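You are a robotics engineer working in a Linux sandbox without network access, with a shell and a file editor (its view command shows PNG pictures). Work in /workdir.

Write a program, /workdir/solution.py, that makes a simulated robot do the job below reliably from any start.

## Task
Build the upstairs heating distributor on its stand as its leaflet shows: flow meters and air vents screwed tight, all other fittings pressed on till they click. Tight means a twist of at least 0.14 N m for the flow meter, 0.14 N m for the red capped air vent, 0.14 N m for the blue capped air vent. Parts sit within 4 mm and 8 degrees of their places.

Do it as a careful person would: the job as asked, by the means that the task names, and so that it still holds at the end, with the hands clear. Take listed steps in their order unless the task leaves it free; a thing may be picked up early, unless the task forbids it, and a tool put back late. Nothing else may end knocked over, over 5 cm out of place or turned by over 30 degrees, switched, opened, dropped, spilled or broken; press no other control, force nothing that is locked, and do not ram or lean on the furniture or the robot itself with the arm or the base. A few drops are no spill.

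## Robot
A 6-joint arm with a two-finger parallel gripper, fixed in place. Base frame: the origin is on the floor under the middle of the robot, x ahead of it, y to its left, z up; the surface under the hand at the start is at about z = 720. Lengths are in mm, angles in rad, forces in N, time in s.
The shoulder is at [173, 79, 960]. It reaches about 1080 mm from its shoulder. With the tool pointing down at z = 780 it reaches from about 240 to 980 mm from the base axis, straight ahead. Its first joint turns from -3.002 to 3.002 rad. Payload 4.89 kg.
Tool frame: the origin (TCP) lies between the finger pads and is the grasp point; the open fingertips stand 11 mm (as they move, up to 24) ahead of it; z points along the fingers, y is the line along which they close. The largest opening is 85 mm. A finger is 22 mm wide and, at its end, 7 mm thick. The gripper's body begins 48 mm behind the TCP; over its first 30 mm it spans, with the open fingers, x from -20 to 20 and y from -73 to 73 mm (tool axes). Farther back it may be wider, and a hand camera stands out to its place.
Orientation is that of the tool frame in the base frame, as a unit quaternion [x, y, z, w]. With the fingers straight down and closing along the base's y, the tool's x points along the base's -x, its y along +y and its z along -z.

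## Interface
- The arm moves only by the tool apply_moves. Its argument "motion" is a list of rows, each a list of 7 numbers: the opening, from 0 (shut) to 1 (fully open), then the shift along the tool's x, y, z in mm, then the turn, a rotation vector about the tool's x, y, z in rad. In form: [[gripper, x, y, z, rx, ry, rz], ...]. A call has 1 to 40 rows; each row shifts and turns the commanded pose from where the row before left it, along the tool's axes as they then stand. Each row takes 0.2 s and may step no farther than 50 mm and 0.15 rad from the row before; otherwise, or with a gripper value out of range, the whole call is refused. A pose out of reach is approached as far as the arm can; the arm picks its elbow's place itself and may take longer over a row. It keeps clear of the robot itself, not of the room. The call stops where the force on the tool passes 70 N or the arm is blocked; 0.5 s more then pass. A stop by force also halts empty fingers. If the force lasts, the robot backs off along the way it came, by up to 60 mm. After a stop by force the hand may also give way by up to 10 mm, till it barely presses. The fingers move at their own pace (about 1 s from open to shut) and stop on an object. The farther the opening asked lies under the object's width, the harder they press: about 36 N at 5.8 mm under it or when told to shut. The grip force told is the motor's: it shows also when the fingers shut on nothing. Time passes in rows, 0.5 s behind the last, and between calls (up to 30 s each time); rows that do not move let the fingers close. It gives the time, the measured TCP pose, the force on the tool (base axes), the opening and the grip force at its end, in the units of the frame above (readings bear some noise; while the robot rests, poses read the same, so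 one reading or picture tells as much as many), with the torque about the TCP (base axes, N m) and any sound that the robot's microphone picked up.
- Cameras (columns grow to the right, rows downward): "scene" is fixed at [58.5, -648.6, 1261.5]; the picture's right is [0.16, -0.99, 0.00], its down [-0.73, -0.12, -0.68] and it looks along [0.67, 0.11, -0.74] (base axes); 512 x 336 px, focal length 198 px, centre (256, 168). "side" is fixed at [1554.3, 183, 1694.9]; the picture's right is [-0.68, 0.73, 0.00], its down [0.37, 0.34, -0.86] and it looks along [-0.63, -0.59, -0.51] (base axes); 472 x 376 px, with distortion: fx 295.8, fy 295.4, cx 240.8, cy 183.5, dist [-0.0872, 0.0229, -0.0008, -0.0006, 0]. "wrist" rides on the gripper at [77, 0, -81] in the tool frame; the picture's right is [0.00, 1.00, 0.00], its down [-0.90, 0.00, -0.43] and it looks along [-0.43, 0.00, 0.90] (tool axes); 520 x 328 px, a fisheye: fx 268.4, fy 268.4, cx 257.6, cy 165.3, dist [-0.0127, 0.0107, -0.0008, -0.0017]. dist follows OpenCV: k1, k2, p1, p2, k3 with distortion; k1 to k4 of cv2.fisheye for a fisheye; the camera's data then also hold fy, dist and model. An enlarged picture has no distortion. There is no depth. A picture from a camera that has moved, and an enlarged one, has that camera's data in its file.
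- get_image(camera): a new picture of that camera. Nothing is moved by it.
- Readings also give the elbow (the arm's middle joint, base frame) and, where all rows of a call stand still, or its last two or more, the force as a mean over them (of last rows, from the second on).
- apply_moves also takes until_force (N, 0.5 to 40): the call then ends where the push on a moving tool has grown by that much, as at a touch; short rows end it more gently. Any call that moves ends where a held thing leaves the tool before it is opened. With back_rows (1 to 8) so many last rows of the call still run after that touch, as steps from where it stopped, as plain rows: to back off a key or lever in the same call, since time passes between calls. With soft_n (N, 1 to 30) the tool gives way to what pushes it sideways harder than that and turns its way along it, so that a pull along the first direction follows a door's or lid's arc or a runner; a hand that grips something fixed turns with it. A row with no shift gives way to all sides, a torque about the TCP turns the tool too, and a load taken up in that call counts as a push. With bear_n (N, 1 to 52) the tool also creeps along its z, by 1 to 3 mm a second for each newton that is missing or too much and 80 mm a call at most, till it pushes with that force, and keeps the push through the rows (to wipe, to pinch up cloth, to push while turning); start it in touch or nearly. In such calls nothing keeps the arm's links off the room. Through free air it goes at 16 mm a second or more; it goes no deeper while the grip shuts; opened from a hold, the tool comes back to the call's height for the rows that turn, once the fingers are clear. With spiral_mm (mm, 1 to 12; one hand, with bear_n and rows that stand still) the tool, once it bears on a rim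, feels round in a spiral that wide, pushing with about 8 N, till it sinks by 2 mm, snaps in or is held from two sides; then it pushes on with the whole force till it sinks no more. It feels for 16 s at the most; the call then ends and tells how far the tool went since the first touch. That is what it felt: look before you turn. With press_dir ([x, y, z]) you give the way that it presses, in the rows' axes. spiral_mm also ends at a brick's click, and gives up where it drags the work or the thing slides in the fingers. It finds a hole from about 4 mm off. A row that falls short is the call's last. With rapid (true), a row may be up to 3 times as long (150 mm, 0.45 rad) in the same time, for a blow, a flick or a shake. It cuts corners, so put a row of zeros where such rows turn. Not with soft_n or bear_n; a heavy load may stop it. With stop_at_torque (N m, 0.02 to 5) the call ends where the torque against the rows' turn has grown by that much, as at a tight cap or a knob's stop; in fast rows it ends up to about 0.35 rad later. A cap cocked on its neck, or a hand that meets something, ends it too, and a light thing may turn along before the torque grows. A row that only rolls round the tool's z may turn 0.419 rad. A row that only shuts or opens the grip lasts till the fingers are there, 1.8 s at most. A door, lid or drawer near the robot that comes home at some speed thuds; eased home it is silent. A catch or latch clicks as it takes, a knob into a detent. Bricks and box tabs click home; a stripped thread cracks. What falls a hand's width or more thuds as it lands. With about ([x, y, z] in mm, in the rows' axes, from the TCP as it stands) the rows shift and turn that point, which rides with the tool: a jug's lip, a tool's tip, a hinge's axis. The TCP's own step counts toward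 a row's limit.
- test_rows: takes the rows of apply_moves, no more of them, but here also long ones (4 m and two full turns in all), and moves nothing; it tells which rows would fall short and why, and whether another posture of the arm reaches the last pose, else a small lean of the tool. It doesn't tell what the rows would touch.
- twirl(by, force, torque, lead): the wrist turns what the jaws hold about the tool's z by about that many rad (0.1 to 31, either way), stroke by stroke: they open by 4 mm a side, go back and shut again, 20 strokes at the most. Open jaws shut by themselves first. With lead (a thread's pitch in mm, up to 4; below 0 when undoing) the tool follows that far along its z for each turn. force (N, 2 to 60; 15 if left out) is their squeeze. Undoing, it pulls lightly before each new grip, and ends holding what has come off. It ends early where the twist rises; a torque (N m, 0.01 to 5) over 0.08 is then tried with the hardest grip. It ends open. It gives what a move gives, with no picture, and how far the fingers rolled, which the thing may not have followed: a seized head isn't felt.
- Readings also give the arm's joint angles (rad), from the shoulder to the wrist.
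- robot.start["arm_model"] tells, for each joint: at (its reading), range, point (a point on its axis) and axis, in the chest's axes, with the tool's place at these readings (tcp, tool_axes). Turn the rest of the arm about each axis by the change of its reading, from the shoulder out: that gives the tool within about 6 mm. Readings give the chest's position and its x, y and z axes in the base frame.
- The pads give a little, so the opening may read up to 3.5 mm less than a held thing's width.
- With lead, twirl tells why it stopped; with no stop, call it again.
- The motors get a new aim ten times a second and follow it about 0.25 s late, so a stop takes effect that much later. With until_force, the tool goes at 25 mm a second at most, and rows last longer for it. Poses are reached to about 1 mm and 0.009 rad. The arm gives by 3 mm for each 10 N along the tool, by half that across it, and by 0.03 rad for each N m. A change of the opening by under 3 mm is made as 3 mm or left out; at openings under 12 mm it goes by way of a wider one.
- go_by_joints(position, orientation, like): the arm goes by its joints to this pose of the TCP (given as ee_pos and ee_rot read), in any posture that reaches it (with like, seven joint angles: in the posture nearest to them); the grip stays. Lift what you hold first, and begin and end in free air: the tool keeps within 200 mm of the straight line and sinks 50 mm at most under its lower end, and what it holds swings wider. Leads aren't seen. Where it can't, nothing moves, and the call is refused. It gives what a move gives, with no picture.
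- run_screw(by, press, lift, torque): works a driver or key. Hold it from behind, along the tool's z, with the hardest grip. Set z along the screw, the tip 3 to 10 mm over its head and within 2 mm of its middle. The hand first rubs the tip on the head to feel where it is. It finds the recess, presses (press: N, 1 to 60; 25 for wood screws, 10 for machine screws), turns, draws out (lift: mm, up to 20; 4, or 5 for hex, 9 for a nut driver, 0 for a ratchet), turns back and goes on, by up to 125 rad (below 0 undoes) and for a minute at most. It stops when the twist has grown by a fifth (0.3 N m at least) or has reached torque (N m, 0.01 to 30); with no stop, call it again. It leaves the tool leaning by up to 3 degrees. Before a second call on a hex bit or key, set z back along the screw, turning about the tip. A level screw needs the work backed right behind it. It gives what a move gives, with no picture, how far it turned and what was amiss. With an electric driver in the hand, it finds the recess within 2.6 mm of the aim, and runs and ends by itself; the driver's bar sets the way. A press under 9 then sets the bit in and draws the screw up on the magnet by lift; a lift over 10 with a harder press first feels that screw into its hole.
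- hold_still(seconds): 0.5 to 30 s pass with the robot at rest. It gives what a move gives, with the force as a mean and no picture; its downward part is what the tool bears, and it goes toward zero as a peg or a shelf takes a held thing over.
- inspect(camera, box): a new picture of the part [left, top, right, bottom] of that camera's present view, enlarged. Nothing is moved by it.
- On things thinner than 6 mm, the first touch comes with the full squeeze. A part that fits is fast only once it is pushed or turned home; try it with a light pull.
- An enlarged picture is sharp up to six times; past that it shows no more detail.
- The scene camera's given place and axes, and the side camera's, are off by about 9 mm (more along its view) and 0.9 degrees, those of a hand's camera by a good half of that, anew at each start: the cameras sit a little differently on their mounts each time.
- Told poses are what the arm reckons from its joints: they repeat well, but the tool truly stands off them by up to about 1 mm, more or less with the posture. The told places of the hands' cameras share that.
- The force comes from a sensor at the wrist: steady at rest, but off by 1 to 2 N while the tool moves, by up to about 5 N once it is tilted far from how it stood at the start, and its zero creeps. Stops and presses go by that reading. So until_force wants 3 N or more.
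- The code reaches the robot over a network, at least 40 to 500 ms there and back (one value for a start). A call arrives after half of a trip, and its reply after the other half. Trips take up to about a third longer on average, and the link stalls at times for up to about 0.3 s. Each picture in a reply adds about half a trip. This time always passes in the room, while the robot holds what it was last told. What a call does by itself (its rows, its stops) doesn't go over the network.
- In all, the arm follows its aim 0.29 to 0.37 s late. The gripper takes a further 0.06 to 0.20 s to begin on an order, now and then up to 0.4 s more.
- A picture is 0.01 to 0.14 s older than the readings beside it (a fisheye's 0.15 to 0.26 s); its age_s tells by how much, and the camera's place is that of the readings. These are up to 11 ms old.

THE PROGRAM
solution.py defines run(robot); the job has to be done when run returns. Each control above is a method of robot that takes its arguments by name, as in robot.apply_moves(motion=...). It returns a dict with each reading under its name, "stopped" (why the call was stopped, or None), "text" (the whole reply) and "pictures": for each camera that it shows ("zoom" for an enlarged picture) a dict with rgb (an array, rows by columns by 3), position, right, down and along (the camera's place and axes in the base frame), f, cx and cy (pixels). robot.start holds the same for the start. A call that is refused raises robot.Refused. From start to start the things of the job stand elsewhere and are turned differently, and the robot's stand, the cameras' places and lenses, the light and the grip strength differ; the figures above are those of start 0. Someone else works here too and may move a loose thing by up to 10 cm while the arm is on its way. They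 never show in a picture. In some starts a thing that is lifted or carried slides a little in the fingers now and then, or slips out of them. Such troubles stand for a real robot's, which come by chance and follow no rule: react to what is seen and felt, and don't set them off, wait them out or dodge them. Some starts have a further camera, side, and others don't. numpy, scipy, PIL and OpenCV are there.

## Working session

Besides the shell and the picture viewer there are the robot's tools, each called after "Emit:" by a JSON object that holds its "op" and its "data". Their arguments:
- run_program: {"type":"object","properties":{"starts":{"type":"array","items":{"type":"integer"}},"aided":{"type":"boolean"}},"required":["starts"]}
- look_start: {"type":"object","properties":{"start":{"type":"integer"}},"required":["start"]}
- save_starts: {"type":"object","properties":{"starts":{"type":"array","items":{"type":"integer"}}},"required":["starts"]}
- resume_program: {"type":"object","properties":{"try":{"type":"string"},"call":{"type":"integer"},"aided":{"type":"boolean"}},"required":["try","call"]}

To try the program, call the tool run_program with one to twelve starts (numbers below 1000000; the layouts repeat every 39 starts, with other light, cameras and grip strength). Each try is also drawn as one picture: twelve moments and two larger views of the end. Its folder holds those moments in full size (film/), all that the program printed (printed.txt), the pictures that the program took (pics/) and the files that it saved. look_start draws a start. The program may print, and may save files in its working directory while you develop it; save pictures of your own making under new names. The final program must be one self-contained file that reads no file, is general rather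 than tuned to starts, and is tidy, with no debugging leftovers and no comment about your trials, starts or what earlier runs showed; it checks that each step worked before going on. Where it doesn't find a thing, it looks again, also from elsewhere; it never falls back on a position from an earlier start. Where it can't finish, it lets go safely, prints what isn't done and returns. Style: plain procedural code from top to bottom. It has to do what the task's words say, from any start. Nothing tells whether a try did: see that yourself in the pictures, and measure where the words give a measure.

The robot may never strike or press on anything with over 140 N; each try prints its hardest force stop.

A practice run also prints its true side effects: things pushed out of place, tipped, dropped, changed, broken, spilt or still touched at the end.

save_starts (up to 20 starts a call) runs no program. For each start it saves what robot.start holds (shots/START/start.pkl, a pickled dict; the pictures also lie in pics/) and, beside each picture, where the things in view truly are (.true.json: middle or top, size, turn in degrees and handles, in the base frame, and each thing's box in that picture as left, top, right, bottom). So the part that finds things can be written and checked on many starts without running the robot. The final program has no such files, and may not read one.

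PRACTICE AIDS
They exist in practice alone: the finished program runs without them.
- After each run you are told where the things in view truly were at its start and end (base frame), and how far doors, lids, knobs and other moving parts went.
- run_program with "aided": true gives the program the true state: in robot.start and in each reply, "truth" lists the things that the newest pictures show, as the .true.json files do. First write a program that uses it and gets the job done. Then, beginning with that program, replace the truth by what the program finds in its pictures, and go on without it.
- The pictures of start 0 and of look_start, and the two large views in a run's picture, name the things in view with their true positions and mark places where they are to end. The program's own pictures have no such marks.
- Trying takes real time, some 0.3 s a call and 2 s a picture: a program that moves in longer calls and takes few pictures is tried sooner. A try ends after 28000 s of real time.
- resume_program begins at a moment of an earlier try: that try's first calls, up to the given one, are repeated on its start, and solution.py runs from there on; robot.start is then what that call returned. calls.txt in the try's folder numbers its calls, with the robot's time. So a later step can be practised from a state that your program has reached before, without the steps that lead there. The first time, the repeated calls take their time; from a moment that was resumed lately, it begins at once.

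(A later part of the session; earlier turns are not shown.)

```bash
cd /workdir && cat src/g_work.py dev/harness.py dev/build.py dev/off.py dev/t6.py dev/t7.py
```

```text
# ------------------------------------------------------------------------------------------------------ handling

def take(move):
    """Comes down over a part, shuts the fingers on it and lifts it."""
    part, grasp = move.part, move.grasp
    goal = part.pose @ grasp.pose
    S.opening = grasp.width + grasp.spare
    travel(backed_off(goal, STANDOFF))
    if lower(goal, 7, 3) > 2.5:
        raise RuntimeError(f'a finger met something beside the {part.kind}')
    grip(grasp.width - 8)
    if not grasp.width - 4.5 < S.width < grasp.width + 2.5:
        raise RuntimeError(f'the fingers did not shut on the {part.kind} as they should')
    missed = (inv(S.tool) @ goal)[:3, 3]
    S.held, S.hold = part, frame(missed[0], 0, missed[2]) @ inv(grasp.pose)
    back_off(STANDOFF)


def let_go():
    """Opens the fingers and leaves the load where it is."""
    if S.held:
        S.held.pose, S.held = S.tool @ S.hold, None
    grip(S.width + 10)


def bring(goal):
    """Carries the load over a pose and tells where the tool has to go to put it there."""
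    travel(backed_off(goal @ inv(S.hold), 45))
    picture(100)
    return goal @ inv(S.hold)


def set_down(move):
    """Puts the load down on a free spot."""
    if lower(bring(move.goal), 4, 8, 5) > 6:
        raise RuntimeError(f'something is in the way under the {move.part.kind}')
    let_go()
    move.part.pose = move.goal
    back_off(STANDOFF)


def lay_in(move):
    """Lowers a bar into its cradles."""
    if abs(lower(bring(move.goal), 8, 8, 8)) > 4:
        raise RuntimeError(f'the {move.part.kind} did not go down into its cradles')


def clicked():
    return any(line.startswith('heard') and ('snap' in line or 'click' in line) for line in S.reply['text'].splitlines())


def feel_in(force):
    """Lets the load feel round on its stud till it sinks, then pushes it on."""
    follow(np.array([S.aim] * 3), bear_n=force, spiral_mm=5, press_dir=(-UP @ S.aim[:3, :3]).tolist())


def press_on(move):
    """Presses the load onto its seat till it clicks."""
    goal = bring(move.goal)
    lower(goal, 28, 18, 12)
    if not clicked():
        back_off(10)
        lower(goal, 4, 18, 2)
        feel_in(32)
    if not clicked():
        raise RuntimeError(f'the {move.part.kind} did not click')


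def screw_on(move):
    """Sets the load on its thread and turns it till it is tight."""
    goal = bring(move.goal)
    if lower(goal, 4, 18) > 9.5:
        feel_in(10)
    if (S.tool - goal)[2, 3] > 9.5:
        raise RuntimeError(f'the {move.part.kind} did not find its thread')
    S.held = None
    for _ in range(3):
        note(S.robot.twirl(by=31, force=15, torque=.2, lead=2))
        if S.reply['stopped']:
            break


def carry_out(move):
    kind = family(move.part.kind)
    take(move)
    if not move.final:
        set_down(move)
        return
    if kind == 'bar':
        lay_in(move)
    elif kind in SCREWED:
        screw_on(move)
    else:
        press_on(move)
    let_go()
    move.part.pose, move.part.fitted = move.goal, True
    back_off(STANDOFF)


def recover(part):
    """After a setback: puts down what is held, gets the hand clear and finds the part again."""
    if S.held and S.width < S.opening + 2.5:
        S.held = None
    if S.held:
        raise SystemExit('held')
    grip(S.width + 10)
    back_off(STANDOFF)
    if part:
        part.pose = None
        search(S.tool[:3, 3])


def fill_seat(kind, seat):
    """Brings a part of a kind onto a seat, in as many moves as it takes. Tells whether it got there."""
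    part = None
    for _ in range(8):
        try:
            loose = [other for other in S.parts if other.kind == kind and not other.fitted and other.pose is not None]
            if not loose:
                search()
                continue
            moves = [plan(other, seat) for other in loose]
            if not any(moves):
                return False
            move = min(filter(None, moves), key=lambda move: move.cost + 20 * (not move.final))
            part = move.part
            move = recheck(part, part.pose @ move.grasp.pose) and plan(part, seat)
            if move:
                carry_out(move)
            if part.fitted:
                return True
        except RuntimeError as setback:
            print(f'Setback: {setback}.')
            recover(part)
    return False


def assemble():
    for step in STEPS:
        for entry in step:
            if any(entry is done for done in S.filled):
                continue
            kind, carrier, seat = entry
            base = next((part.pose for part in S.parts if part.kind == carrier), S.stand)
            if not fill_seat(kind, base @ seat):
                raise RuntimeError(f'a {kind} could not be put on')
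            S.filled.append(entry)
            if len(S.filled) in (2, 6):
                for bar in S.parts[:2]:
                    measure_bar(bar)


def run(robot):
    S.robot, S.held, S.opening, S.filled = robot, None, 85, []
    S.tint, S.mount_fix = None, np.eye(4)
    S.parts = [SimpleNamespace(kind=kind, pose=None, fitted=False) for step in STEPS for kind, _, _ in step]
    note(robot.start)
    try:
        survey()
        assemble()
    except RuntimeError as trouble:
        print(f'Not done: {trouble}.')


# ===== dev harness
import pickle, base64, zlib, os, sys, traceback
np.set_printoptions(precision=1, suppress=True, linewidth=200)
LOG = []; TRACE = open('trace.txt', 'w')
def tr(*a): print(*a, file=TRACE, flush=True)
PLAIN = ('t','ee_pos','ee_rot','ft_force','torque','width','finger_force','joint angles','elbow','chest position','chest axes','mean force',"joints allow a turn about the tool's z of")
class Spy:
    def __init__(s, robot): s.r, s.start, s.Refused, s.n = robot, robot.start, robot.Refused, OPT.get('call', 0)
    def __getattr__(s, name):
        def call(**kw):
            r = getattr(s.r, name)(**kw); s.n += 1
            who = [f.name for f in traceback.extract_stack()[:-1] if f.name not in ('follow','move_freely','call','run','_run','assemble','fill_seat','carry_out','wrapped') and f.filename.endswith('solution.py')]
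            who = '/'.join(who[-3:])
            if 'truth' in r: S.truth = r['truth']
            if name == 'inspect':
                p = r['pictures']['zoom']
                state = dict(tool=S.tool, width=S.width, held=S.held and S.held.kind, hold=getattr(S, 'hold', None), fix=S.mount_fix, tint=S.tint, stand=getattr(S, 'stand', None), parts=[(q.kind, q.pose, q.fitted) for q in S.parts])
                LOG.append((s.n, who, {k: v for k, v in p.items() if k != 'rgb'}, cv2.imencode('.png', np.ascontiguousarray(p['rgb'], np.uint8))[1], r.get('truth'), state))
                tr(s.n, who, 'picture', truth_of(S.held.kind, S.tool @ S.hold, True) if S.held else '')
            else:
                extra = [l[:260] for l in r['text'].split('\n') if l.split(':')[0] not in PLAIN and 'changed by as much' not in l and l]
                tr(s.n, who, len(kw.get('motion', [])), {k: v for k, v in kw.items() if k not in ('motion', 'press_dir')} or '', 't', r['t'], r['ee_pos'], 'F', r['ft_force'], 'w', r['width'], *extra)
            return r
        return call
NAMES = {'clip':'saddle clip','meter':'flow meter','red vent':'red capped air vent','blue vent':'blue capped air vent','actuator':'valve actuator','red dial':'red dial thermometer','blue dial':'blue dial thermometer'}
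def truth_of(kind, pose, tool=False):
    c = placed(pose, [MIDDLE[kind]])[0]
    tt = [x for x in getattr(S, 'truth', []) if x['name'] == NAMES.get(kind, kind) or ('handle' in kind and 'handle' in x['name'] and kind.split()[0] in x['name'])]
    if not tt: return f'{kind}: no truth'
    x = min(tt, key=lambda x: norm(c - x['centre'])); e = x['centre'] - c
    ax = pose[:3, 2] if abs(pose[2, 2]) < .7 else pose[:3, 0]
    return f"{kind}: truth-belief {e @ S.tool[:3, :3] if tool else e} yaw {x['yaw']} vs {np.degrees(np.arctan2(ax[1], ax[0])):.0f} tilt {x['tilt']} vs {np.degrees(np.arccos(pose[2, 2].clip(-1, 1))):.0f}"
def wrap(name, after=None, before=None):
    f = globals()[name]
    def wrapped(*a, **k):
        if before: before(*a)
        r = f(*a, **k)
        if after: after(r, *a)
        return r
    globals()[name] = wrapped
def state():
    d = {k: v for k, v in vars(S).items() if k not in ('robot', 'room', 'heights', 'grid', 'reply', 'truth', 'filled', 'views')}
    d['filled'] = len(S.filled); d['clutter'] = S.clutter.round().astype(np.uint16)
    return zlib.compress(pickle.dumps(d))
def checkpoint(*a): open(f'state_{S.robot.n:04d}.bin', 'wb').write(state()); tr('=== checkpoint', S.robot.n, a[0] if a else '', 'cpu', round(time.process_time()), 'wall', round(time.time() - T0))
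wrap('fill_seat', before=checkpoint)
wrap('recheck', after=lambda r, part, *a: tr('   recheck', r, truth_of(part.kind, part.pose) if part.pose is not None else None))
wrap('measure_bar', after=lambda r, bar: tr('   bar', r, (inv(S.stand) @ bar.pose)[:3, 3], truth_of(bar.kind, bar.pose)))
wrap('lower', after=lambda r, *a: tr('   above', round(r, 1)))
wrap('carry_out', before=lambda m: tr('--- move', m.part.kind, 'final' if m.final else 'to spot', 'cost', round(m.cost, 1), 'w', m.grasp.width, m.grasp.spare, 'swing', round(m.grasp.swing / DEG), 'from', placed(inv(S.stand), [middle(m.part)])[0], 'to', (inv(S.stand) @ m.goal)[:3, 3]))
_print = print
def print(*a, **k):
    _print(*a, **k)
    if 'file' not in k: tr('!!!', *a)
_run = run; T0 = time.time()
def run(robot):
    spy = Spy(robot)
    try:
        if 'state' in OPT:
            d = pickle.loads(zlib.decompress(base64.b64decode(OPT['state']))); vars(S).update(d); S.robot = spy
            keep, stand = S.clutter.astype(np.float32), S.stand; S.stand = S.map_pose @ frame(650, 450); lay_grid(); S.clutter, S.stand = keep, stand
            S.filled = [e for st in STEPS for e in st][:d['filled']]; note(robot.start, S.aim)
            exec(OPT.get('code', 'assemble()'), globals())
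        else:
            exec(OPT.get('pre', ''), globals())
            _run(spy)
    except (Exception, SystemExit):
        print(traceback.format_exc()[-900:])
    finally:
        pickle.dump(LOG, open('log.pkl', 'wb'))
        print('filled', len(S.filled), 't', S.reply['t'], 'cpu', round(time.process_time()), 'wall', round(time.time() - T0))
# build.py [final] [state=FILE] [pre=CODE] [code=CODE]
import sys,glob,base64,re
src=''.join(open(f).read() for f in sorted(glob.glob('/workdir/src/*.py')))
if 'final' not in sys.argv:
    opt=dict(a.split('=',1) for a in sys.argv[1:])
    if 'state' in opt:
        opt['call']=int(re.search(r'state_(\d+)',opt['state']).group(1)); opt['state']=base64.b64encode(open(opt['state'],'rb').read()).decode()
    src+='\nOPT = '+repr(opt)+'\n'+open('/workdir/dev/harness.py').read()
compile(src,'solution.py','exec'); open('/workdir/solution.py','w').write(src); print(len(src.splitlines()),'lines')
# offline helpers: load the source parts as one module
import sys,glob,types,pickle,time,numpy as np,cv2
from scipy.spatial.transform import Rotation as Rot
np.set_printoptions(precision=2,suppress=True,linewidth=200)
M=types.ModuleType('M'); SRC=''.join(open(f).read() for f in sorted(glob.glob('/workdir/src/*.py')))
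open('/tmp/joined.py','w').write(SRC); exec(compile(SRC,'/tmp/joined.py','exec'),M.__dict__); S=M.S
NAMES={'saddle clip':'clip','flow meter':'meter','red capped air vent':'red vent','blue capped air vent':'blue vent','valve actuator':'actuator','flow bar':'flow bar','return bar':'return bar','red dial thermometer':'red dial','blue dial thermometer':'blue dial'}
def overlay(view,solids,im=None,col=(0,255,255)):
    im=view.rgb[...,::-1].copy() if im is None else im
    for c,p in solids:
        cv2.polylines(im,[cv2.convexHull(np.round(M.pixels(view,c)*16).clip(-9e4,9e4).astype(np.int32))],True,col,1,cv2.LINE_AA,4)
    return im
PAL=np.array([[0,160,0],[0,0,255],[255,60,0],[0,180,255],[255,255,255],[130,130,130],[120,0,120],[0,0,0]],float)
def paintim(view): return np.clip(view.paints.astype(float)/100@PAL,0,255).astype(np.uint8)
def montage(ims,cols,f,sc=1):
    h=max(i.shape[0] for i in ims); w=max(i.shape[1] for i in ims); ims=[np.pad(i,((0,h-i.shape[0]),(0,w-i.shape[1]),(0,0))) for i in ims]
    ims+=[ims[0]*0]*(-len(ims)%cols); m=np.vstack([np.hstack(ims[i:i+cols]) for i in range(0,len(ims),cols)])
    cv2.imwrite(f,m if sc==1 else cv2.resize(m,None,fx=sc,fy=sc,interpolation=cv2.INTER_AREA))
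def heat(H): return cv2.applyColorMap(np.clip(np.sqrt(H[::-1].clip(0)/300)*255,0,255).astype(np.uint8),cv2.COLORMAP_TURBO)
def views_of(folder):
    "all logged pictures of a run as views, with call number, caller, truth and state"
    out=[]
    for n,who,p,png,truth,st in pickle.load(open(folder+'/log.pkl','rb')):
        S.tool,S.width,S.tint,S.mount_fix=st['tool'],st['width'],st['tint'],st['fix']
        v=M.new_view(dict(p,rgb=cv2.imdecode(png,1))); v.n,v.who,v.truth,v.st=n,who,truth,st; out.append(v)
    return out
# offline planning test on the survey logs of run 013
import sys; sys.path.insert(0,'dev')
from off import *
def load(s):
    L=pickle.load(open(f'runs/013_start{s}/log.pkl','rb')); S.tint=(.24,.14,5.); S.width=85; S.mount_fix=np.eye(4); V=[]; S.held=None; S.tool=None
    for tag,r in L[1:]:
        v=M.new_view(r['pictures']['zoom']); v.tool=v.told@np.linalg.inv(M.LENS); V.append(v)
    return V
class Fake:
    t=0
    def apply_moves(s,motion,**kw):
        T=S.aim.copy()
        for r in motion:
            assert np.linalg.norm(r[1:4])<50 and np.linalg.norm(r[4:])<.15,r
            D=np.eye(4); D[:3,3]=r[1:4]; D[:3,:3]=Rot.from_rotvec(r[4:]).as_matrix(); T=T@D
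        s.t+=.2*len(motion)+.7
        return dict(ee_pos=T[:3,3],ee_rot=Rot.from_matrix(T[:3,:3]).as_quat(),width=S.opening+(8 if S.held else 0),stopped=None,text='')
maps=[]
def dry():
    S.robot=Fake(); S.opening=85; M.picture=lambda half: None
    for step in M.STEPS:
        for kind,carrier,seat in step:
            seat=next((p.pose for p in S.parts if p.kind==carrier),S.stand)@seat; txt=kind
            for k in range(4):
                t=time.time(); moves=[M.plan(p,seat) for p in S.parts if p.kind==kind and not p.fitted and p.pose is not None]
                if not any(moves):
                    p=[p for p in S.parts if p.kind==kind and not p.fitted][0]
                    txt+=' NO PLAN '+str(None if p.pose is None else (M.placed(np.linalg.inv(S.stand),[M.middle(p)])[0].round(),np.linalg.norm((M.middle(p)-M.SHOULDER)[:2]).round())); p.pose=seat; p.fitted=True; break
                m=min(filter(None,moves),key=lambda m:m.cost+20*(not m.final)); p=m.part; g=m.grasp
                txt+=f" | {m.cost:.1f} w{g.width} s{g.spare} sw{g.swing/M.DEG:.0f} ({time.time()-t:.1f}s)"
                try:
                    M.look_at(M.middle(p),300 if 'bar' in kind else 200,100,p.pose@g.pose); S.opening=g.width+g.spare
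                    M.travel(M.backed_off(p.pose@g.pose,M.STANDOFF)); S.held,S.hold=p,np.linalg.inv(g.pose); S.width=g.width; S.opening=g.width-8
                    M.travel(M.backed_off(m.goal@g.pose,45))
                except RuntimeError as e: txt+=' !!'+str(e)
                S.held=None; p.pose=m.goal; p.fitted=m.final; S.aim=S.tool=M.backed_off(m.goal@g.pose,M.STANDOFF)
                if m.final: break
            print('  ',txt)
    print('travel time',S.robot.t)
if __name__=='__main__':
  for s in map(int,sys.argv[1:]):
    V=load(s); S.stand=M.spot_stand(V[0]); V=V[1:]; M.calibrate(V)
    S.stand=M.fit([M.evidence(v,M.STAND,S.stand,[],25) for v in V[-5:]],M.STAND,S.stand,2,.1)[0]
    S.parts=[types.SimpleNamespace(kind=k,pose=None,fitted=False) for st in M.STEPS for k,_,_ in st]
    M.lay_grid(); M.map_clutter(V); M.spot_missing(V); t=time.time(); M.map_room(); print(s,'room',time.time()-t)
    maps.append(np.hstack([heat(S.clutter),heat(S.heights),heat(S.bare*100.+S.table*30)]))
    S.aim=S.tool=V[-1].tool; dry()
  montage(maps,1,'view/a.png')
# survey vision on logged runs: t7.py folder...   (saves the state for planning tests)
import sys; sys.path.insert(0,'dev')
from off import *
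import os
cv2.setNumThreads(1)
def kind_of(name):
    if 'handle' in name: return name.split()[0]+' handle'
    return NAMES[name]
def survey(folder):
    V=views_of(folder); S.tint=None; S.mount_fix=np.eye(4); S.held=None; S.stand=None; T={}; Q=[]; E=[]
    for v in V:
        v.paints=M.paints_of(v.rgb)
        if 'find_stand' in v.who and S.stand is None: S.stand=M.spot_stand(v); first=v is V[0]
        if 'scan' in v.who or 'find_stand' in v.who:
            for x in v.truth or []: T[x['name'],tuple(x['centre'])]=x
    T=list(T.values()); V=[v for v in V if 'scan' in v.who][:19]; res=M.calibrate(V)
    S.stand=M.fit([M.evidence(v,M.STAND,S.stand,[],25) for v in V[-5:]],M.STAND,S.stand,2,.1)[0]
    S.parts=[types.SimpleNamespace(kind=k,pose=None,fitted=False) for st in M.STEPS for k,_,_ in st]
    M.lay_grid(); M.map_clutter(V); D=[]; sf=M.spot_fittings; M.spot_fittings=lambda v:D.extend(sf(v)); t=time.time(); M.spot_missing(V); M.spot_fittings=sf
    fb=[x for x in T if x['name']=='flow bar'][0]; e=np.linalg.inv(M.frame(*fb['centre'][:2],720,np.radians(fb['yaw']))@M.frame(34,150))@S.stand
    sp=lambda c:M.placed(np.linalg.inv(S.stand),[c])[0,:2].round()
    print(folder,first,'calib %.2f'%res,'stand',e[:2,3],'%.2f'%np.degrees(e[1,0]),'base',sp(M.SHOULDER),'t %.0f'%(time.time()-t),len(T))
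    for p in S.parts:
        if p.pose is None: print('   MISSING',p.kind); continue
        c=M.middle(p); m=[m for m in D if m.pose is p.pose]; tt=[x for x in T if x['name'] in NAMES and kind_of(x['name'])==p.kind or 'handle' in x['name'] and kind_of(x['name'])==p.kind]
        if not tt: Q.append((p.kind[0]+p.kind.split()[1][0],sp(c).tolist(),round(p.pose[2,2]),round(sum(m[0].quality),2))); continue
        x=min(tt,key=lambda x:np.linalg.norm(c[:2]-x['centre'][:2])); ax=p.pose[:3,2] if x['tilt']>45 else p.pose[:3,0]
        dy=(np.degrees(np.arctan2(ax[1],ax[0]))-x['yaw']+180)%360-180; dy=(dy+90)%180-90 if p.kind=='clip' else 0 if 'dial' in p.kind else dy
        tilt=np.degrees(np.arccos(p.pose[2,2].clip(-1,1)))
        E.append((np.linalg.norm((c-x['centre'])[:2]),abs(dy)))
        if np.linalg.norm(c-x['centre'])>4.5 or abs(dy)>8 or abs(tilt-x['tilt'])>10 or (m and sum(m[0].quality)<1.2):
            print(f"   {p.kind:12s} at {sp(c)} err {(c-x['centre']).round(1)} yaw {dy:.0f} tilt {tilt:.0f}/{x['tilt']}",(round(m[0].score),np.array(m[0].quality)) if m else '')
    for m in D:
        if not any(p.pose is m.pose for p in S.parts) and sum(m.quality)>1.45: print('   unused',m.kind,sp(M.middle(m)),round(m.score),np.array(m.quality))
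    print('   median err',np.median(E,0),Q)
    S.aim=S.tool=V[-1].tool; S.truth=T
    os.makedirs('states',exist_ok=True); pickle.dump({k:v for k,v in vars(S).items() if k not in('room','heights','grid')},open('states/'+folder.split('start')[-1]+'.pkl','wb'))
if __name__=='__main__':
    for f in sys.argv[1:]: survey(f)
```

```bash
cd /workdir && python dev/build.py && ls runs | tail -3 && ls pics view | head -40
```

```text
1326 lines
014_start7
014_start8
014_start9
pics:

view:
a.png
b.png
h90.png
h95.png
m0.png
m12.png
m16.png
m4.png
m8.png
```

Emit:
{"op": "run_program", "data": {"starts": [0,3,6,9], "aided": true}}

```text
start 0: the program ran to its end; ended at 175 s after 64 calls; force stops 0; side effects: mani back is still touched; picture: runs/015_start0/film.png
truly, at the start (base frame, mm): flow bar middle [490.0, -372.0, 750.0], turned -135.0 degrees; return bar middle [445.0, -327.0, 750.0], turned -135.0 degrees; saddle clip middle [963.0, -417.0, 731.0], turned 85.0 degrees; saddle clip middle [695.0, -262.0, 731.0], turned 60.0 degrees; saddle clip middle [807.0, -136.0, 731.0], turned 30.0 degrees; saddle clip middle [656.0, -148.0, 731.0], turned -117.0 degrees; flow meter middle [431.0, -638.0, 733.0], turned 122.0 degrees; flow meter middle [438.0, -840.0, 733.0], turned 52.0 degrees; flow meter middle [258.0, -533.0, 733.0], turned -52.0 degrees; flow meter middle [314.0, -863.0, 733.0], turned -97.0 degrees; red capped air vent middle [334.0, -771.0, 735.0], turned 165.0 degrees; blue capped air vent middle [748.0, -78.0, 735.0], turned -161.0 degrees; valve actuator middle [515.0, -713.0, 740.0], turned 95.0 degrees; valve actuator middle [229.0, -783.0, 740.0], turned -26.0 degrees; valve actuator middle [601.0, -624.0, 740.0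], turned 24.0 degrees; valve actuator middle [254.0, -628.0, 740.0], turned -104.0 degrees
truly, at the end (base frame, mm): flow bar middle [629.0, -509.0, 800.0], turned -135.0 degrees; return bar middle [566.0, -444.0, 775.0], turned -135.0 degrees; saddle clip middle [963.0, -417.0, 731.0], turned 85.0 degrees; saddle clip middle [695.0, -262.0, 731.0], turned 60.0 degrees; saddle clip middle [807.0, -136.0, 731.0], turned 30.0 degrees; saddle clip middle [656.0, -148.0, 731.0], turned -117.0 degrees; flow meter middle [431.0, -638.0, 733.0], turned 122.0 degrees; flow meter middle [438.0, -840.0, 733.0], turned 52.0 degrees; flow meter middle [258.0, -533.0, 733.0], turned -52.0 degrees; flow meter middle [314.0, -863.0, 733.0], turned -97.0 degrees; red capped air vent middle [334.0, -771.0, 735.0], turned 165.0 degrees; blue capped air vent middle [748.0, -78.0, 735.0], turned -161.0 degrees; valve actuator middle [515.0, -713.0, 740.0], turned 95.0 degrees; valve actuator middle [229.0, -783.0, 740.0], turned -26.0 degrees; valve actuator middle [601.0, -624.0, 740.0], turned 24.0 degrees; valve actuator middle [254.0, -628.0, 740.0], turned -104.0 degrees
Setback: the return bar did not go down into its cradles.
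in wrapped
    r = f(*a, **k)
  File "solution.py", line 1179, in carry_out
    lay_in(move)
    ~~~~~~^^^^^^
  File "solution.py", line 1134, in lay_in
    raise RuntimeError(f'the {move.part.kind} did not go down into its cradles')
RuntimeError: the return bar did not go down into its cradles

During handling of the above exception, another exception occurred:

Traceback (most recent call last):
  File "solution.py", line 1321, in run
    _run(spy)
    ~~~~^^^^^
  File "solution.py", line 1249, in run
    assemble()
    ~~~~~~~~^^
  File "solution.py", line 1234, in assemble
    if not fill_seat(kind, base @ seat):
           ~~~~~~~~~^^^^^^^^^^^^^^^^^^^
  File "solution.py", line 1292, in wrapped
    r = f(*a, **k)
  File "solution.py", line 1223, in fill_seat
    recover(part)
    ~~~~~~~^^^^^^
  File "solution.py", line 1194, in recover
    raise SystemExit('held')
SystemExit: held

filled 1 t 174.8 cpu 30 wall 191

start 3: the program ran to its end; ended at 286 s after 102 calls; force stops 0; side effects: mani clip2 is still touched; picture: runs/015_start3/film.png
truly, at the start (base frame, mm): flow bar middle [641.0, -547.0, 750.0], turned 45.0 degrees; return bar middle [686.0, -592.0, 750.0], turned 45.0 degrees; saddle clip middle [449.0, -363.0, 731.0], turned 177.0 degrees; saddle clip middle [425.0, -779.0, 731.0], turned -11.0 degrees; saddle clip middle [94.0, -576.0, 731.0], turned 70.0 degrees; saddle clip middle [314.0, -494.0, 731.0], turned 180.0 degrees; flow meter middle [839.0, -8.0, 733.0], turned 0.0 degrees; flow meter middle [969.0, -270.0, 733.0], turned -47.0 degrees; flow meter middle [607.0, -141.0, 733.0], turned -64.0 degrees; flow meter middle [915.0, -396.0, 733.0], turned -75.0 degrees; red capped air vent middle [521.0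, -270.0, 735.0], turned 137.0 degrees; blue capped air vent middle [403.0, -673.0, 735.0], turned 139.0 degrees; valve actuator middle [657.0, -230.0, 740.0], turned -40.0 degrees; valve actuator middle [829.0, -271.0, 740.0], turned 86.0 degrees; valve actuator middle [735.0, -193.0, 740.0], turned 14.0 degrees; valve actuator middle [876.0, -207.0, 740.0], turned -104.0 degrees
truly, at the end (base frame, mm): flow bar middle [503.0, -410.0, 800.0], turned 45.0 degrees; return bar middle [567.0, -473.0, 767.0], turned 45.0 degrees; saddle clip middle [449.0, -363.0, 731.0], turned 177.0 degrees; saddle clip middle [509.0, -530.0, 777.0], turned 46.0 degrees; saddle clip middle [513.0, -534.0, 800.0], turned 45.0 degrees; saddle clip middle [314.0, -494.0, 731.0], turned 180.0 degrees; flow meter middle [839.0, -8.0, 733.0], turned 0.0 degrees; flow meter middle [969.0, -270.0, 733.0], turned -47.0 degrees; flow meter middle [607.0, -141.0, 733.0], turned -64.0 degrees; flow meter middle [915.0, -396.0, 733.0], turned -75.0 degrees; red capped air vent middle [521.0, -270.0, 735.0], turned 137.0 degrees; blue capped air vent middle [403.0, -673.0, 735.0], turned 139.0 degrees; valve actuator middle [657.0, -230.0, 740.0], turned -40.0 degrees; valve actuator middle [829.0, -271.0, 740.0], turned 86.0 degrees; valve actuator middle [735.0, -193.0, 740.0], turned 14.0 degrees; valve actuator middle [876.0, -207.0, 740.0], turned -104.0 degrees
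Setback: the arm fell short (None).
Setback: the clip did not click.
^^^^
  File "solution.py", line 1292, in wrapped
    r = f(*a, **k)
  File "solution.py", line 1183, in carry_out
    press_on(move)
    ~~~~~~~~^^^^^^
  File "solution.py", line 1155, in press_on
    raise RuntimeError(f'the {move.part.kind} did not click')
RuntimeError: the clip did not click

During handling of the above exception, another exception occurred:

Traceback (most recent call last):
  File "solution.py", line 1321, in run
    _run(spy)
    ~~~~^^^^^
  File "solution.py", line 1249, in run
    assemble()
    ~~~~~~~~^^
  File "solution.py", line 1234, in assemble
    if not fill_seat(kind, base @ seat):
           ~~~~~~~~~^^^^^^^^^^^^^^^^^^^
  File "solution.py", line 1292, in wrapped
    r = f(*a, **k)
  File "solution.py", line 1223, in fill_seat
    recover(part)
    ~~~~~~~^^^^^^
  File "solution.py", line 1194, in recover
    raise SystemExit('held')
SystemExit: held

filled 2 t 285.4 cpu 35 wall 300

start 6: the program ran to its end; ended at 124 s after 54 calls; force stops 0; side effects: none; picture: runs/015_start6/film.png
truly, at the start (base frame, mm): flow bar middle [641.0, -547.0, 750.0], turned 45.0 degrees; return bar middle [686.0, -592.0, 750.0], turned 45.0 degrees; saddle clip middle [425.0, -723.0, 731.0], turned 171.0 degrees; saddle clip middle [358.0, -574.0, 731.0], turned 152.0 degrees; saddle clip middle [312.0, -484.0, 731.0], turned 11.0 degrees; saddle clip middle [481.0, -759.0, 731.0], turned -50.0 degrees; flow meter middle [714.0, -251.0, 733.0], turned 105.0 degrees; flow meter middle [766.0, -319.0, 733.0], turned -50.0 degrees; flow meter middle [895.0, -366.0, 733.0], turned -52.0 degrees; flow meter middle [830.0, -248.0, 733.0], turned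 -33.0 degrees; red capped air vent middle [982.0, -306.0, 735.0], turned 120.0 degrees; blue capped air vent middle [252.0, -714.0, 735.0], turned 170.0 degrees; valve actuator middle [725.0, -142.0, 740.0], turned 130.0 degrees; valve actuator middle [764.0, -25.0, 740.0], turned -2.0 degrees; valve actuator middle [645.0, -166.0, 740.0], turned 149.0 degrees; valve actuator middle [822.0, -94.0, 740.0], turned -112.0 degrees
truly, at the end (base frame, mm): flow bar middle [502.0, -410.0, 800.0], turned 45.0 degrees; return bar middle [686.0, -592.0, 750.0], turned 45.0 degrees; saddle clip middle [425.0, -723.0, 731.0], turned 171.0 degrees; saddle clip middle [358.0, -574.0, 731.0], turned 152.0 degrees; saddle clip middle [312.0, -484.0, 731.0], turned 11.0 degrees; saddle clip middle [481.0, -759.0, 731.0], turned -50.0 degrees; flow meter middle [714.0, -251.0, 733.0], turned 105.0 degrees; flow meter middle [766.0, -319.0, 733.0], turned -50.0 degrees; flow meter middle [895.0, -366.0, 733.0], turned -52.0 degrees; flow meter middle [830.0, -248.0, 733.0], turned -33.0 degrees; red capped air vent middle [982.0, -306.0, 735.0], turned 120.0 degrees; blue capped air vent middle [252.0, -714.0, 735.0], turned 170.0 degrees; valve actuator middle [725.0, -142.0, 740.0], turned 130.0 degrees; valve actuator middle [764.0, -25.0, 740.0], turned -2.0 degrees; valve actuator middle [645.0, -166.0, 740.0], turned 149.0 degrees; valve actuator middle [822.0, -94.0, 740.0], turned -112.0 degrees
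Not done: a return bar could not be put on.
filled 1 t 123.6 cpu 29 wall 159

start 9: the program ran to its end; ended at 132 s after 52 calls; force stops 0; side effects: mani flow is still touched; picture: runs/015_start9/film.png
truly, at the start (base frame, mm): flow bar middle [641.0, -547.0, 750.0], turned 45.0 degrees; return bar middle [686.0, -592.0, 750.0], turned 45.0 degrees; saddle clip middle [324.0, -506.0, 731.0], turned -140.0 degrees; saddle clip middle [410.0, -813.0, 731.0], turned 48.0 degrees; saddle clip middle [378.0, -422.0, 731.0], turned -163.0 degrees; saddle clip middle [342.0, -721.0, 731.0], turned 68.0 degrees; flow meter middle [966.0, -283.0, 733.0], turned 103.0 degrees; flow meter middle [928.0, -360.0, 733.0], turned 125.0 degrees; flow meter middle [783.0, -347.0, 733.0], turned -172.0 degrees; flow meter middle [591.0, -208.0, 733.0], turned -172.0 degrees; red capped air vent middle [847.0, -161.0, 735.0], turned 77.0 degrees; blue capped air vent middle [426.0, -705.0, 735.0], turned -33.0 degrees; valve actuator middle [764.0, -229.0, 740.0], turned -127.0 degrees; valve actuator middle [846.0, -286.0, 740.0], turned 79.0 degrees; valve actuator middle [725.0, -125.0, 740.0], turned -91.0 degrees; valve actuator middle [773.0, -59.0, 740.0], turned -129.0 degrees
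truly, at the end (base frame, mm): flow bar middle [501.0, -411.0, 808.0], turned 45.0 degrees; return bar middle [686.0, -592.0, 750.0], turned 45.0 degrees; saddle clip middle [324.0, -506.0, 731.0], turned -140.0 degrees; saddle clip middle [410.0, -813.0, 731.0], turned 48.0 degrees; saddle clip middle [378.0, -422.0, 731.0], turned -163.0 degrees; saddle clip middle [342.0, -721.0, 731.0], turned 68.0 degrees; flow meter middle [966.0, -283.0, 733.0], turned 103.0 degrees; flow meter middle [928.0, -360.0, 733.0], turned 125.0 degrees; flow meter middle [783.0, -347.0, 733.0], turned -172.0 degrees; flow meter middle [591.0, -208.0, 733.0], turned -172.0 degrees; red capped air vent middle [847.0, -161.0, 735.0], turned 77.0 degrees; blue capped air vent middle [426.0, -705.0, 735.0], turned -33.0 degrees; valve actuator middle [764.0, -229.0, 740.0], turned -127.0 degrees; valve actuator middle [846.0, -286.0, 740.0], turned 79.0 degrees; valve actuator middle [725.0, -125.0, 740.0], turned -91.0 degrees; valve actuator middle [773.0, -59.0, 740.0], turned -129.0 degrees
Setback: the flow bar did not go down into its cradles.
, in wrapped
    r = f(*a, **k)
  File "solution.py", line 1179, in carry_out
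    lay_in(move)
    ~~~~~~^^^^^^
  File "solution.py", line 1134, in lay_in
    raise RuntimeError(f'the {move.part.kind} did not go down into its cradles')
RuntimeError: the flow bar did not go down into its cradles

During handling of the above exception, another exception occurred:

Traceback (most recent call last):
  File "solution.py", line 1321, in run
    _run(spy)
    ~~~~^^^^^
  File "solution.py", line 1249, in run
    assemble()
    ~~~~~~~~^^
  File "solution.py", line 1234, in assemble
    if not fill_seat(kind, base @ seat):
           ~~~~~~~~~^^^^^^^^^^^^^^^^^^^
  File "solution.py", line 1292, in wrapped
    r = f(*a, **k)
  File "solution.py", line 1223, in fill_seat
    recover(part)
    ~~~~~~~^^^^^^
  File "solution.py", line 1194, in recover
    raise SystemExit('held')
SystemExit: held

filled 0 t 131.6 cpu 31 wall 167
```

```bash
cd /workdir && for s in 0 3 6 9; do echo "#### $s"; sed -n '/checkpoint/,$p' runs/015_start$s/trace.txt | cut -c1-260; done
```

```text
#### 0
=== checkpoint 44 flow bar cpu 28 wall 138
45 recheck/look_at/travel 4  t 130.6 [526.9, -333.2, 950.0] F [0.3, -0.9, -0.4] w 85.1
46 recheck/look_at/picture picture 
   recheck True flow bar: truth-belief [-0.2 -0.9 -2. ] yaw -135.0 vs -135 tilt 0 vs 0
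--- move flow bar final cost 1.6 w 32 16 swing 7 from [ -33.2 -150.3   32. ] to [ 0. 45. 62.]
47 take/travel 3  t 133.7 [492.3, -368.3, 821.5] F [0.0, -0.4, -0.2] w 48.4
48 take/lower 9 {'until_force': 7} t 137.5 [492.8, -368.8, 761.6] F [0.3, -1.3, -0.5] w 48.4
   above -0.3
49 take/grip 1  t 139.8 [492.8, -368.9, 761.8] F [0.3, -0.9, -0.3] w 31.9
50 take/back_off 5  t 141.8 [492.8, -368.1, 821.9] F [0.3, -1.3, -7.3] w 31.9
51 lay_in/bring/travel 8  t 144.7 [632.6, -506.1, 857.1] F [-0.1, -1.0, -7.5] w 31.9
52 lay_in/bring/picture picture flow bar: truth-belief [-1.  -0.5  1.4] yaw -135.0 vs -135 tilt 0 vs 0
53 lay_in/lower 16 {'until_force': 8} t 150.4 [631.4, -506.3, 812.0] F [0.5, -0.8, -5.0] w 31.9
   above -1.3
54 let_go/grip 1  t 152.0 [631.5, -505.8, 811.9] F [0.2, -1.2, 0.0] w 41.6
55 back_off 5  t 154.0 [631.3, -505.7, 871.7] F [0.5, -1.7, -0.1] w 41.6
=== checkpoint 55 return bar cpu 29 wall 171
56 recheck/look_at/travel 6  t 156.5 [482.9, -290.5, 947.7] F [-0.1, -0.9, -0.2] w 85.1
57 recheck/look_at/picture picture 
   recheck True return bar: truth-belief [ 0.2  0.1 -0.5] yaw -135.0 vs -135 tilt 0 vs 0
--- move return bar final cost 1.5 w 32 16 swing 0 from [ -32.2 -213.5   30.5] to [  0.  -45.   29.5]
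58 take/travel 3  t 159.5 [445.3, -326.8, 819.8] F [-0.3, 0.0, 0.1] w 48.4
59 take/lower 9 {'until_force': 7} t 163.2 [445.6, -326.8, 759.4] F [-0.6, -0.5, 0.0] w 48.4
   above -1.1
60 take/grip 1  t 165.6 [445.6, -326.8, 759.6] F [-0.9, -0.3, 0.4] w 31.9
61 take/back_off 5  t 167.6 [445.3, -326.4, 820.0] F [-0.1, -1.1, -8.2] w 31.9
62 lay_in/bring/travel 6  t 170.0 [566.1, -444.3, 825.2] F [-0.1, -1.0, -7.2] w 31.9
63 lay_in/bring/picture picture return bar: truth-belief [0.2 0.4 1.1] yaw -135.0 vs -135 tilt 0 vs 0
64 lay_in/lower 16 {'until_force': 8} t 174.8 [566.2, -444.3, 784.7] F [0.9, -1.2, -5.4] w 31.9
   above 4.6
!!! Setback: the return bar did not go down into its cradles.
!!! in wrapped
    r = f(*a, **k)
  File "solution.py", line 1179, in carry_out
    lay_in(move)
    ~~~~~~^^^^^^
  File "solution.py", line 1134, in lay_in
    raise RuntimeError(f'the {move.part.kind} did not go down into its cradles')
RuntimeError: the return bar did not go down into its cradles

During handling of the above exception, another exception occurred:

Traceback (most recent call last):
  File "solution.py", line 1321, in run
    _run(spy)
    ~~~~^^^^^
  File "solution.py", line 1249, in run
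    assemble()
    ~~~~~~~~^^
  File "solution.py", line 1234, in assemble
    if not fill_seat(kind, base @ seat):
           ~~~~~~~~~^^^^^^^^^^^^^^^^^^^
  File "solution.py", line 1292, in wrapped
    r = f(*a, **k)
  File "solution.py", line 1223, in fill_seat
    recover(part)
    ~~~~~~~^^^^^^
  File "solution.py", line 1194, in recover
    raise SystemExit('held')
SystemExit: held

!!! filled 1 t 174.8 cpu 30 wall 191
#### 3
=== checkpoint 43 flow bar cpu 29 wall 134
44 recheck/look_at/travel 4  t 117.3 [603.4, -584.3, 951.3] F [0.2, 0.2, -0.3] w 85.0
45 recheck/look_at/picture picture 
   recheck True flow bar: truth-belief [ 0.4  0.5 -3. ] yaw 45.0 vs 45 tilt 0 vs 0
--- move flow bar final cost 1.6 w 32 16 swing 7 from [ -33.2 -150.2   33. ] to [-0. 45. 62.]
46 take/travel 3  t 120.3 [639.6, -549.4, 823.1] F [0.5, 0.1, -0.1] w 48.4
47 take/lower 9 {'until_force': 7} t 124.1 [638.7, -549.8, 763.6] F [0.7, 0.5, 0.3] w 48.4
   above 0.7
48 take/grip 1  t 126.5 [638.7, -549.7, 763.7] F [-0.4, 1.1, 1.3] w 32.0
49 take/back_off 5  t 128.5 [638.2, -550.0, 822.7] F [0.4, 0.1, -7.5] w 32.0
50 lay_in/bring/travel 8  t 131.2 [500.0, -412.0, 858.8] F [0.2, 0.5, -7.2] w 32.0
51 lay_in/bring/picture picture flow bar: truth-belief [-0.2 -0.7  3.2] yaw 45.0 vs 45 tilt 0 vs 0
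52 lay_in/lower 16 {'until_force': 8} t 136.6 [500.2, -411.9, 813.9] F [0.1, 0.3, -6.5] w 32.0
   above -0.3
53 let_go/grip 1  t 138.2 [500.3, -411.9, 814.0] F [0.1, 0.4, 0.0] w 42.5
54 back_off 5  t 140.2 [500.0, -411.7, 874.0] F [0.4, 0.2, -0.2] w 42.9
=== checkpoint 54 return bar cpu 30 wall 169
55 recheck/look_at/travel 6  t 142.8 [628.2, -598.7, 950.7] F [-0.2, 0.6, 0.1] w 85.0
56 recheck/look_at/picture picture 
   recheck True return bar: truth-belief [ 1.3 -0.1 -3.2] yaw 45.0 vs 44 tilt 0 vs 0
--- move return bar final cost 1.5 w 32 16 swing 0 from [ -33.4 -212.8   33.2] to [ -0.  -45.   29.5]
57 take/travel 4  t 146.8 [684.5, -592.3, 824.4] F [-0.2, 0.4, 0.2] w 48.4
58 take/lower 9 {'until_force': 7} t 150.6 [684.5, -592.2, 764.0] F [0.1, 0.5, 0.5] w 48.4
   above 0.7
59 take/grip 1  t 153.0 [684.6, -592.2, 764.2] F [0.7, -0.3, 0.5] w 32.0
60 take/back_off 5  t 155.0 [684.4, -592.3, 823.3] F [0.3, 0.6, -7.4] w 32.0
61 lay_in/bring/travel 6  t 157.5 [565.5, -474.2, 827.0] F [0.1, 0.7, -6.6] w 32.0
62 lay_in/bring/picture picture return bar: truth-belief [-1.6 -0.2  3.1] yaw 45.0 vs 45 tilt 0 vs 0
63 lay_in/lower 16 {'until_force': 8} t 162.9 [565.3, -473.8, 781.3] F [-1.0, 0.7, -4.8] w 32.0
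   above -0.7
64 let_go/grip 1  t 165.6 [565.4, -473.9, 780.5] F [0.2, 0.4, 0.4] w 42.5
65 back_off 5  t 167.6 [565.6, -473.7, 840.8] F [0.1, 0.1, -0.4] w 42.9
66 measure_bar/look_at/travel 34  t 175.5 [470.3, -470.6, 942.6] F [0.1, 0.1, -0.5] w 85.0
67 measure_bar/look_at/picture picture 
68 measure_bar/look_at/travel 23  t 182.2 [547.3, -335.9, 942.0] F [-0.1, -0.2, -0.3] w 85.0
69 measure_bar/look_at/picture picture 
   bar 0.5968676360924683 [-1.1 43.2 62. ] flow bar: truth-belief [ 0.   2.  -3.5] yaw 45.0 vs 45 tilt 0 vs 0
70 measure_bar/look_at/travel 23  t 189.0 [533.7, -535.0, 910.0] F [-0.1, 0.3, 0.4] w 85.0
71 measure_bar/look_at/picture picture 
72 measure_bar/look_at/travel 23  t 195.7 [610.6, -399.4, 909.4] F [0.2, 0.0, 0.4] w 85.0
73 measure_bar/look_at/picture picture 
   bar 0.6053416335408385 [ -0.5 -44.   29.5] return bar: truth-belief [ 1.9  0.5 -4. ] yaw 45.0 vs 46 tilt 0 vs 0
=== checkpoint 73 clip cpu 31 wall 216
74 recheck/look_at/travel 11  t 201.8 [415.7, -778.2, 830.9] F [0.0, 0.3, 0.1] w 85.0
75 recheck/look_at/picture picture 
   recheck True clip: truth-belief [ 1.2 -0.2 -0.5] yaw -11.0 vs -10 tilt 0 vs 0
--- move clip final cost 3.1 w 55 16 swing 0 from [-350.1 -161.    11.5] to [-114.5  -45.7   46. ]
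76 take/travel 2  t 205.4 [422.8, -779.4, 804.6] F [0.1, 0.3, -0.3] w 71.4
77 take/lower 9 {'until_force': 7} t 209.2 [423.8, -779.4, 744.6] F [-0.4, -0.1, 0.3] w 71.4
   above 0.5
78 take/grip 1  t 211.7 [423.8, -779.3, 744.8] F [-0.2, 0.0, 0.4] w 54.2
79 take/back_off 5  t 213.7 [423.8, -778.9, 804.7] F [0.2, 0.3, -0.5] w 54.2
80 press_on/bring/travel 10  t 216.8 [509.0, -530.5, 835.8] F [0.3, 0.0, 0.2] w 54.2
81 press_on/bring/picture picture clip: truth-belief [-0.4 -1.1  0.5] yaw 45.0 vs 46 tilt 0 vs 0
82 press_on/lower 24 {'until_force': 28} t 224.1 [508.2, -530.6, 790.2] F [-6.0, 9.1, 24.9] w 54.2 heard: snap
   above -0.6
83 let_go/grip 1  t 226.3 [508.2, -530.5, 790.3] F [0.2, 0.3, -0.2] w 64.4
84 back_off 5  t 228.3 [508.9, -531.2, 839.0] F [-0.4, 0.1, 0.1] w 64.4
!!! Setback: the arm fell short (None).
85 recover/grip 1  t 229.7 [508.9, -531.2, 839.2] F [-0.2, -0.6, 0.0] w 74.5
86 recover/back_off 5  t 231.7 [508.8, -531.0, 899.7] F [0.0, 0.3, -0.5] w 74.5
87 search/look_at/travel 4  t 233.5 [533.1, -506.6, 993.2] F [-0.9, -0.4, -0.1] w 85.0
88 search/look_at/picture picture 
89 search/look_at/travel 12  t 238.0 [536.2, -410.2, 908.0] F [-0.7, -0.1, 0.3] w 85.0
90 search/look_at/picture picture 
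91 recheck/look_at/travel 13  t 244.8 [111.8, -578.8, 829.3] F [0.2, 0.0, 0.4] w 85.0
92 recheck/look_at/picture picture 
   recheck True clip: truth-belief [-0.   0.7 -0.5] yaw 70.0 vs -110 tilt 0 vs 0
--- move clip final cost 3.7 w 55 16 swing 7 from [-441.   214.9   11.5] to [-114.5  -45.7   46. ]
93 take/travel 2  t 247.7 [93.7, -577.9, 804.5] F [0.4, 0.4, -0.3] w 71.4
94 take/lower 9 {'until_force': 7} t 251.5 [93.9, -577.9, 744.1] F [0.5, 0.2, -0.1] w 71.4
   above 0.1
95 take/grip 1  t 253.7 [93.9, -577.9, 744.3] F [0.7, 0.1, 0.1] w 54.2
96 take/back_off 5  t 255.7 [93.6, -578.0, 803.8] F [0.5, 0.1, -0.8] w 54.2
97 press_on/bring/travel 14  t 259.7 [508.5, -532.2, 834.6] F [1.0, -0.2, 0.3] w 54.2
98 press_on/bring/picture picture clip: truth-belief [ 0.7  0.3 -0.1] yaw 46.0 vs -134 tilt 0 vs 0
99 press_on/lower 24 {'until_force': 28} t 264.3 [508.7, -532.8, 812.3] F [0.2, 0.2, 1.8] w 54.2
   above 22.0
100 press_on/back_off 3  t 266.0 [508.1, -531.8, 821.6] F [0.5, -0.1, -0.8] w 54.2
101 press_on/lower 17 {'until_force': 4} t 267.7 [507.7, -531.3, 812.4] F [0.8, -0.2, 0.7] w 54.2
   above 22.1
102 press_on/feel_in 3 {'bear_n': 32, 'spiral_mm': 5} t 285.4 [511.5, -535.1, 812.1] F [3.0, 2.2, 7.0] w 54.2 the tool went since the first touch: [3.8, -3.7, -0.2]
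!!! Setback: the clip did not click.
!!! ^^^^
  File "solution.py", line 1292, in wrapped
    r = f(*a, **k)
  File "solution.py", line 1183, in carry_out
    press_on(move)
    ~~~~~~~~^^^^^^
  File "solution.py", line 1155, in press_on
    raise RuntimeError(f'the {move.part.kind} did not click')
RuntimeError: the clip did not click

During handling of the above exception, another exception occurred:

Traceback (most recent call last):
  File "solution.py", line 1321, in run
    _run(spy)
    ~~~~^^^^^
  File "solution.py", line 1249, in run
    assemble()
    ~~~~~~~~^^
  File "solution.py", line 1234, in assemble
    if not fill_seat(kind, base @ seat):
           ~~~~~~~~~^^^^^^^^^^^^^^^^^^^
  File "solution.py", line 1292, in wrapped
    r = f(*a, **k)
  File "solution.py", line 1223, in fill_seat
    recover(part)
    ~~~~~~~^^^^^^
  File "solution.py", line 1194, in recover
    raise SystemExit('held')
SystemExit: held

!!! filled 2 t 285.4 cpu 35 wall 300
#### 6
=== checkpoint 43 flow bar cpu 28 wall 125
44 recheck/look_at/travel 4  t 102.7 [603.0, -584.2, 950.2] F [0.2, 0.2, -0.3] w 85.2
45 recheck/look_at/picture picture 
   recheck True flow bar: truth-belief [-0.1  0.4 -2.5] yaw 45.0 vs 45 tilt 0 vs 0
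--- move flow bar final cost 1.5 w 32 16 swing 0 from [ -33.6 -150.9   32.5] to [-0. 45. 62.]
46 take/travel 3  t 105.2 [639.8, -548.2, 822.6] F [0.1, -0.4, 0.0] w 48.3
47 take/lower 9 {'until_force': 7} t 108.8 [640.0, -548.7, 762.8] F [0.0, 0.0, 0.4] w 48.3
   above 0.3
48 take/grip 1  t 111.0 [640.0, -548.7, 762.9] F [-0.1, 0.9, 1.0] w 32.1
49 take/back_off 5  t 112.8 [640.0, -548.4, 822.2] F [0.2, -0.2, -7.1] w 32.1
50 lay_in/bring/travel 8  t 115.4 [501.4, -410.7, 859.3] F [-0.5, -0.1, -6.9] w 32.1
51 lay_in/bring/picture picture flow bar: truth-belief [-0.7  0.   2.9] yaw 46.0 vs 45 tilt 0 vs 0
52 lay_in/lower 16 {'until_force': 8} t 120.4 [501.1, -411.0, 812.8] F [0.2, -0.9, -5.2] w 32.1
   above -1.1
53 let_go/grip 1  t 121.8 [501.1, -411.0, 812.8] F [0.4, -0.1, 0.5] w 42.3
54 back_off 5  t 123.6 [501.2, -410.6, 872.7] F [-0.3, -0.5, -0.5] w 42.3
=== checkpoint 54 return bar cpu 29 wall 158
!!! Not done: a return bar could not be put on.
!!! filled 1 t 123.6 cpu 29 wall 159
#### 9
=== checkpoint 43 flow bar cpu 30 wall 134
44 recheck/look_at/travel 4  t 113.0 [604.2, -582.5, 949.1] F [-0.6, 0.4, 0.3] w 85.2
45 recheck/look_at/picture picture 
   recheck True flow bar: truth-belief [-0.9 -1.7 -0.2] yaw 45.0 vs 45 tilt 0 vs 0
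--- move flow bar final cost 4.2 w 32 16 swing 7 from [ -32.4 -150.2   30.2] to [ 0. 45. 62.]
46 take/travel 3  t 116.9 [639.1, -548.6, 820.3] F [-0.2, -0.6, 0.1] w 48.4
47 take/lower 9 {'until_force': 7} t 120.6 [639.2, -548.0, 759.8] F [0.0, -0.9, 0.3] w 48.4
   above -0.4
48 take/grip 1  t 122.9 [639.3, -548.3, 760.4] F [0.4, -1.2, 0.2] w 32.0
49 take/back_off 5  t 124.8 [638.8, -548.2, 819.8] F [0.0, -0.6, -7.4] w 32.0
50 lay_in/bring/travel 8  t 127.6 [499.4, -412.1, 858.7] F [-0.4, -0.8, -7.0] w 32.0
51 lay_in/bring/picture picture flow bar: truth-belief [1.9 0.3 4.3] yaw 45.0 vs 45 tilt 0 vs 0
52 lay_in/lower 16 {'until_force': 8} t 131.6 [499.5, -412.2, 822.2] F [0.1, -2.2, -5.5] w 32.0
   above 8.5
!!! Setback: the flow bar did not go down into its cradles.
!!! , in wrapped
    r = f(*a, **k)
  File "solution.py", line 1179, in carry_out
    lay_in(move)
    ~~~~~~^^^^^^
  File "solution.py", line 1134, in lay_in
    raise RuntimeError(f'the {move.part.kind} did not go down into its cradles')
RuntimeError: the flow bar did not go down into its cradles

During handling of the above exception, another exception occurred:

Traceback (most recent call last):
  File "solution.py", line 1321, in run
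    _run(spy)
    ~~~~^^^^^
  File "solution.py", line 1249, in run
    assemble()
    ~~~~~~~~^^
  File "solution.py", line 1234, in assemble
    if not fill_seat(kind, base @ seat):
           ~~~~~~~~~^^^^^^^^^^^^^^^^^^^
  File "solution.py", line 1292, in wrapped
    r = f(*a, **k)
  File "solution.py", line 1223, in fill_seat
    recover(part)
    ~~~~~~~^^^^^^
  File "solution.py", line 1194, in recover
    raise SystemExit('held')
SystemExit: held

!!! filled 0 t 131.6 cpu 31 wall 167
```

```bash
cd /workdir && ls runs/015_start9 runs/015_start9/film runs/015_start9/pics | head -70; tail -5 runs/015_start9/calls.txt
```

```text
runs/015_start9:
calls.txt
film
film.png
log.pkl
pics
printed.txt
solution.py
state_0043.bin
trace.txt

runs/015_start9/film:
00_0s.png
01_6s.png
02_17s.png
03_30s.png
04_44s.png
05_50s.png
06_61s.png
07_68s.png
08_80s.png
09_113s.png
10_128s.png
11_132s.png

runs/015_start9/pics:
000_scene.json
000_scene.png
000_side.json
000_side.png
000_wrist.json
000_wrist.png
003_zoom.json
003_zoom.png
008_zoom.json
008_zoom.png
010_zoom.json
010_zoom.png
013_zoom.json
013_zoom.png
015_zoom.json
015_zoom.png
019_zoom.json
019_zoom.png
021_zoom.json
021_zoom.png
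024_zoom.json
024_zoom.png
027_zoom.json
027_zoom.png
029_zoom.json
029_zoom.png
032_zoom.json
032_zoom.png
034_zoom.json
034_zoom.png
037_zoom.json
037_zoom.png
039_zoom.json
039_zoom.png
042_zoom.json
042_zoom.png
044_zoom.json
044_zoom.png
047_zoom.json
047_zoom.png
049_zoom.json
049_zoom.png
052_zoom.json
052_zoom.png
48 122.9 s apply_moves
49 124.8 s apply_moves
50 127.6 s apply_moves
51 128.4 s inspect
52 131.6 s apply_moves
```

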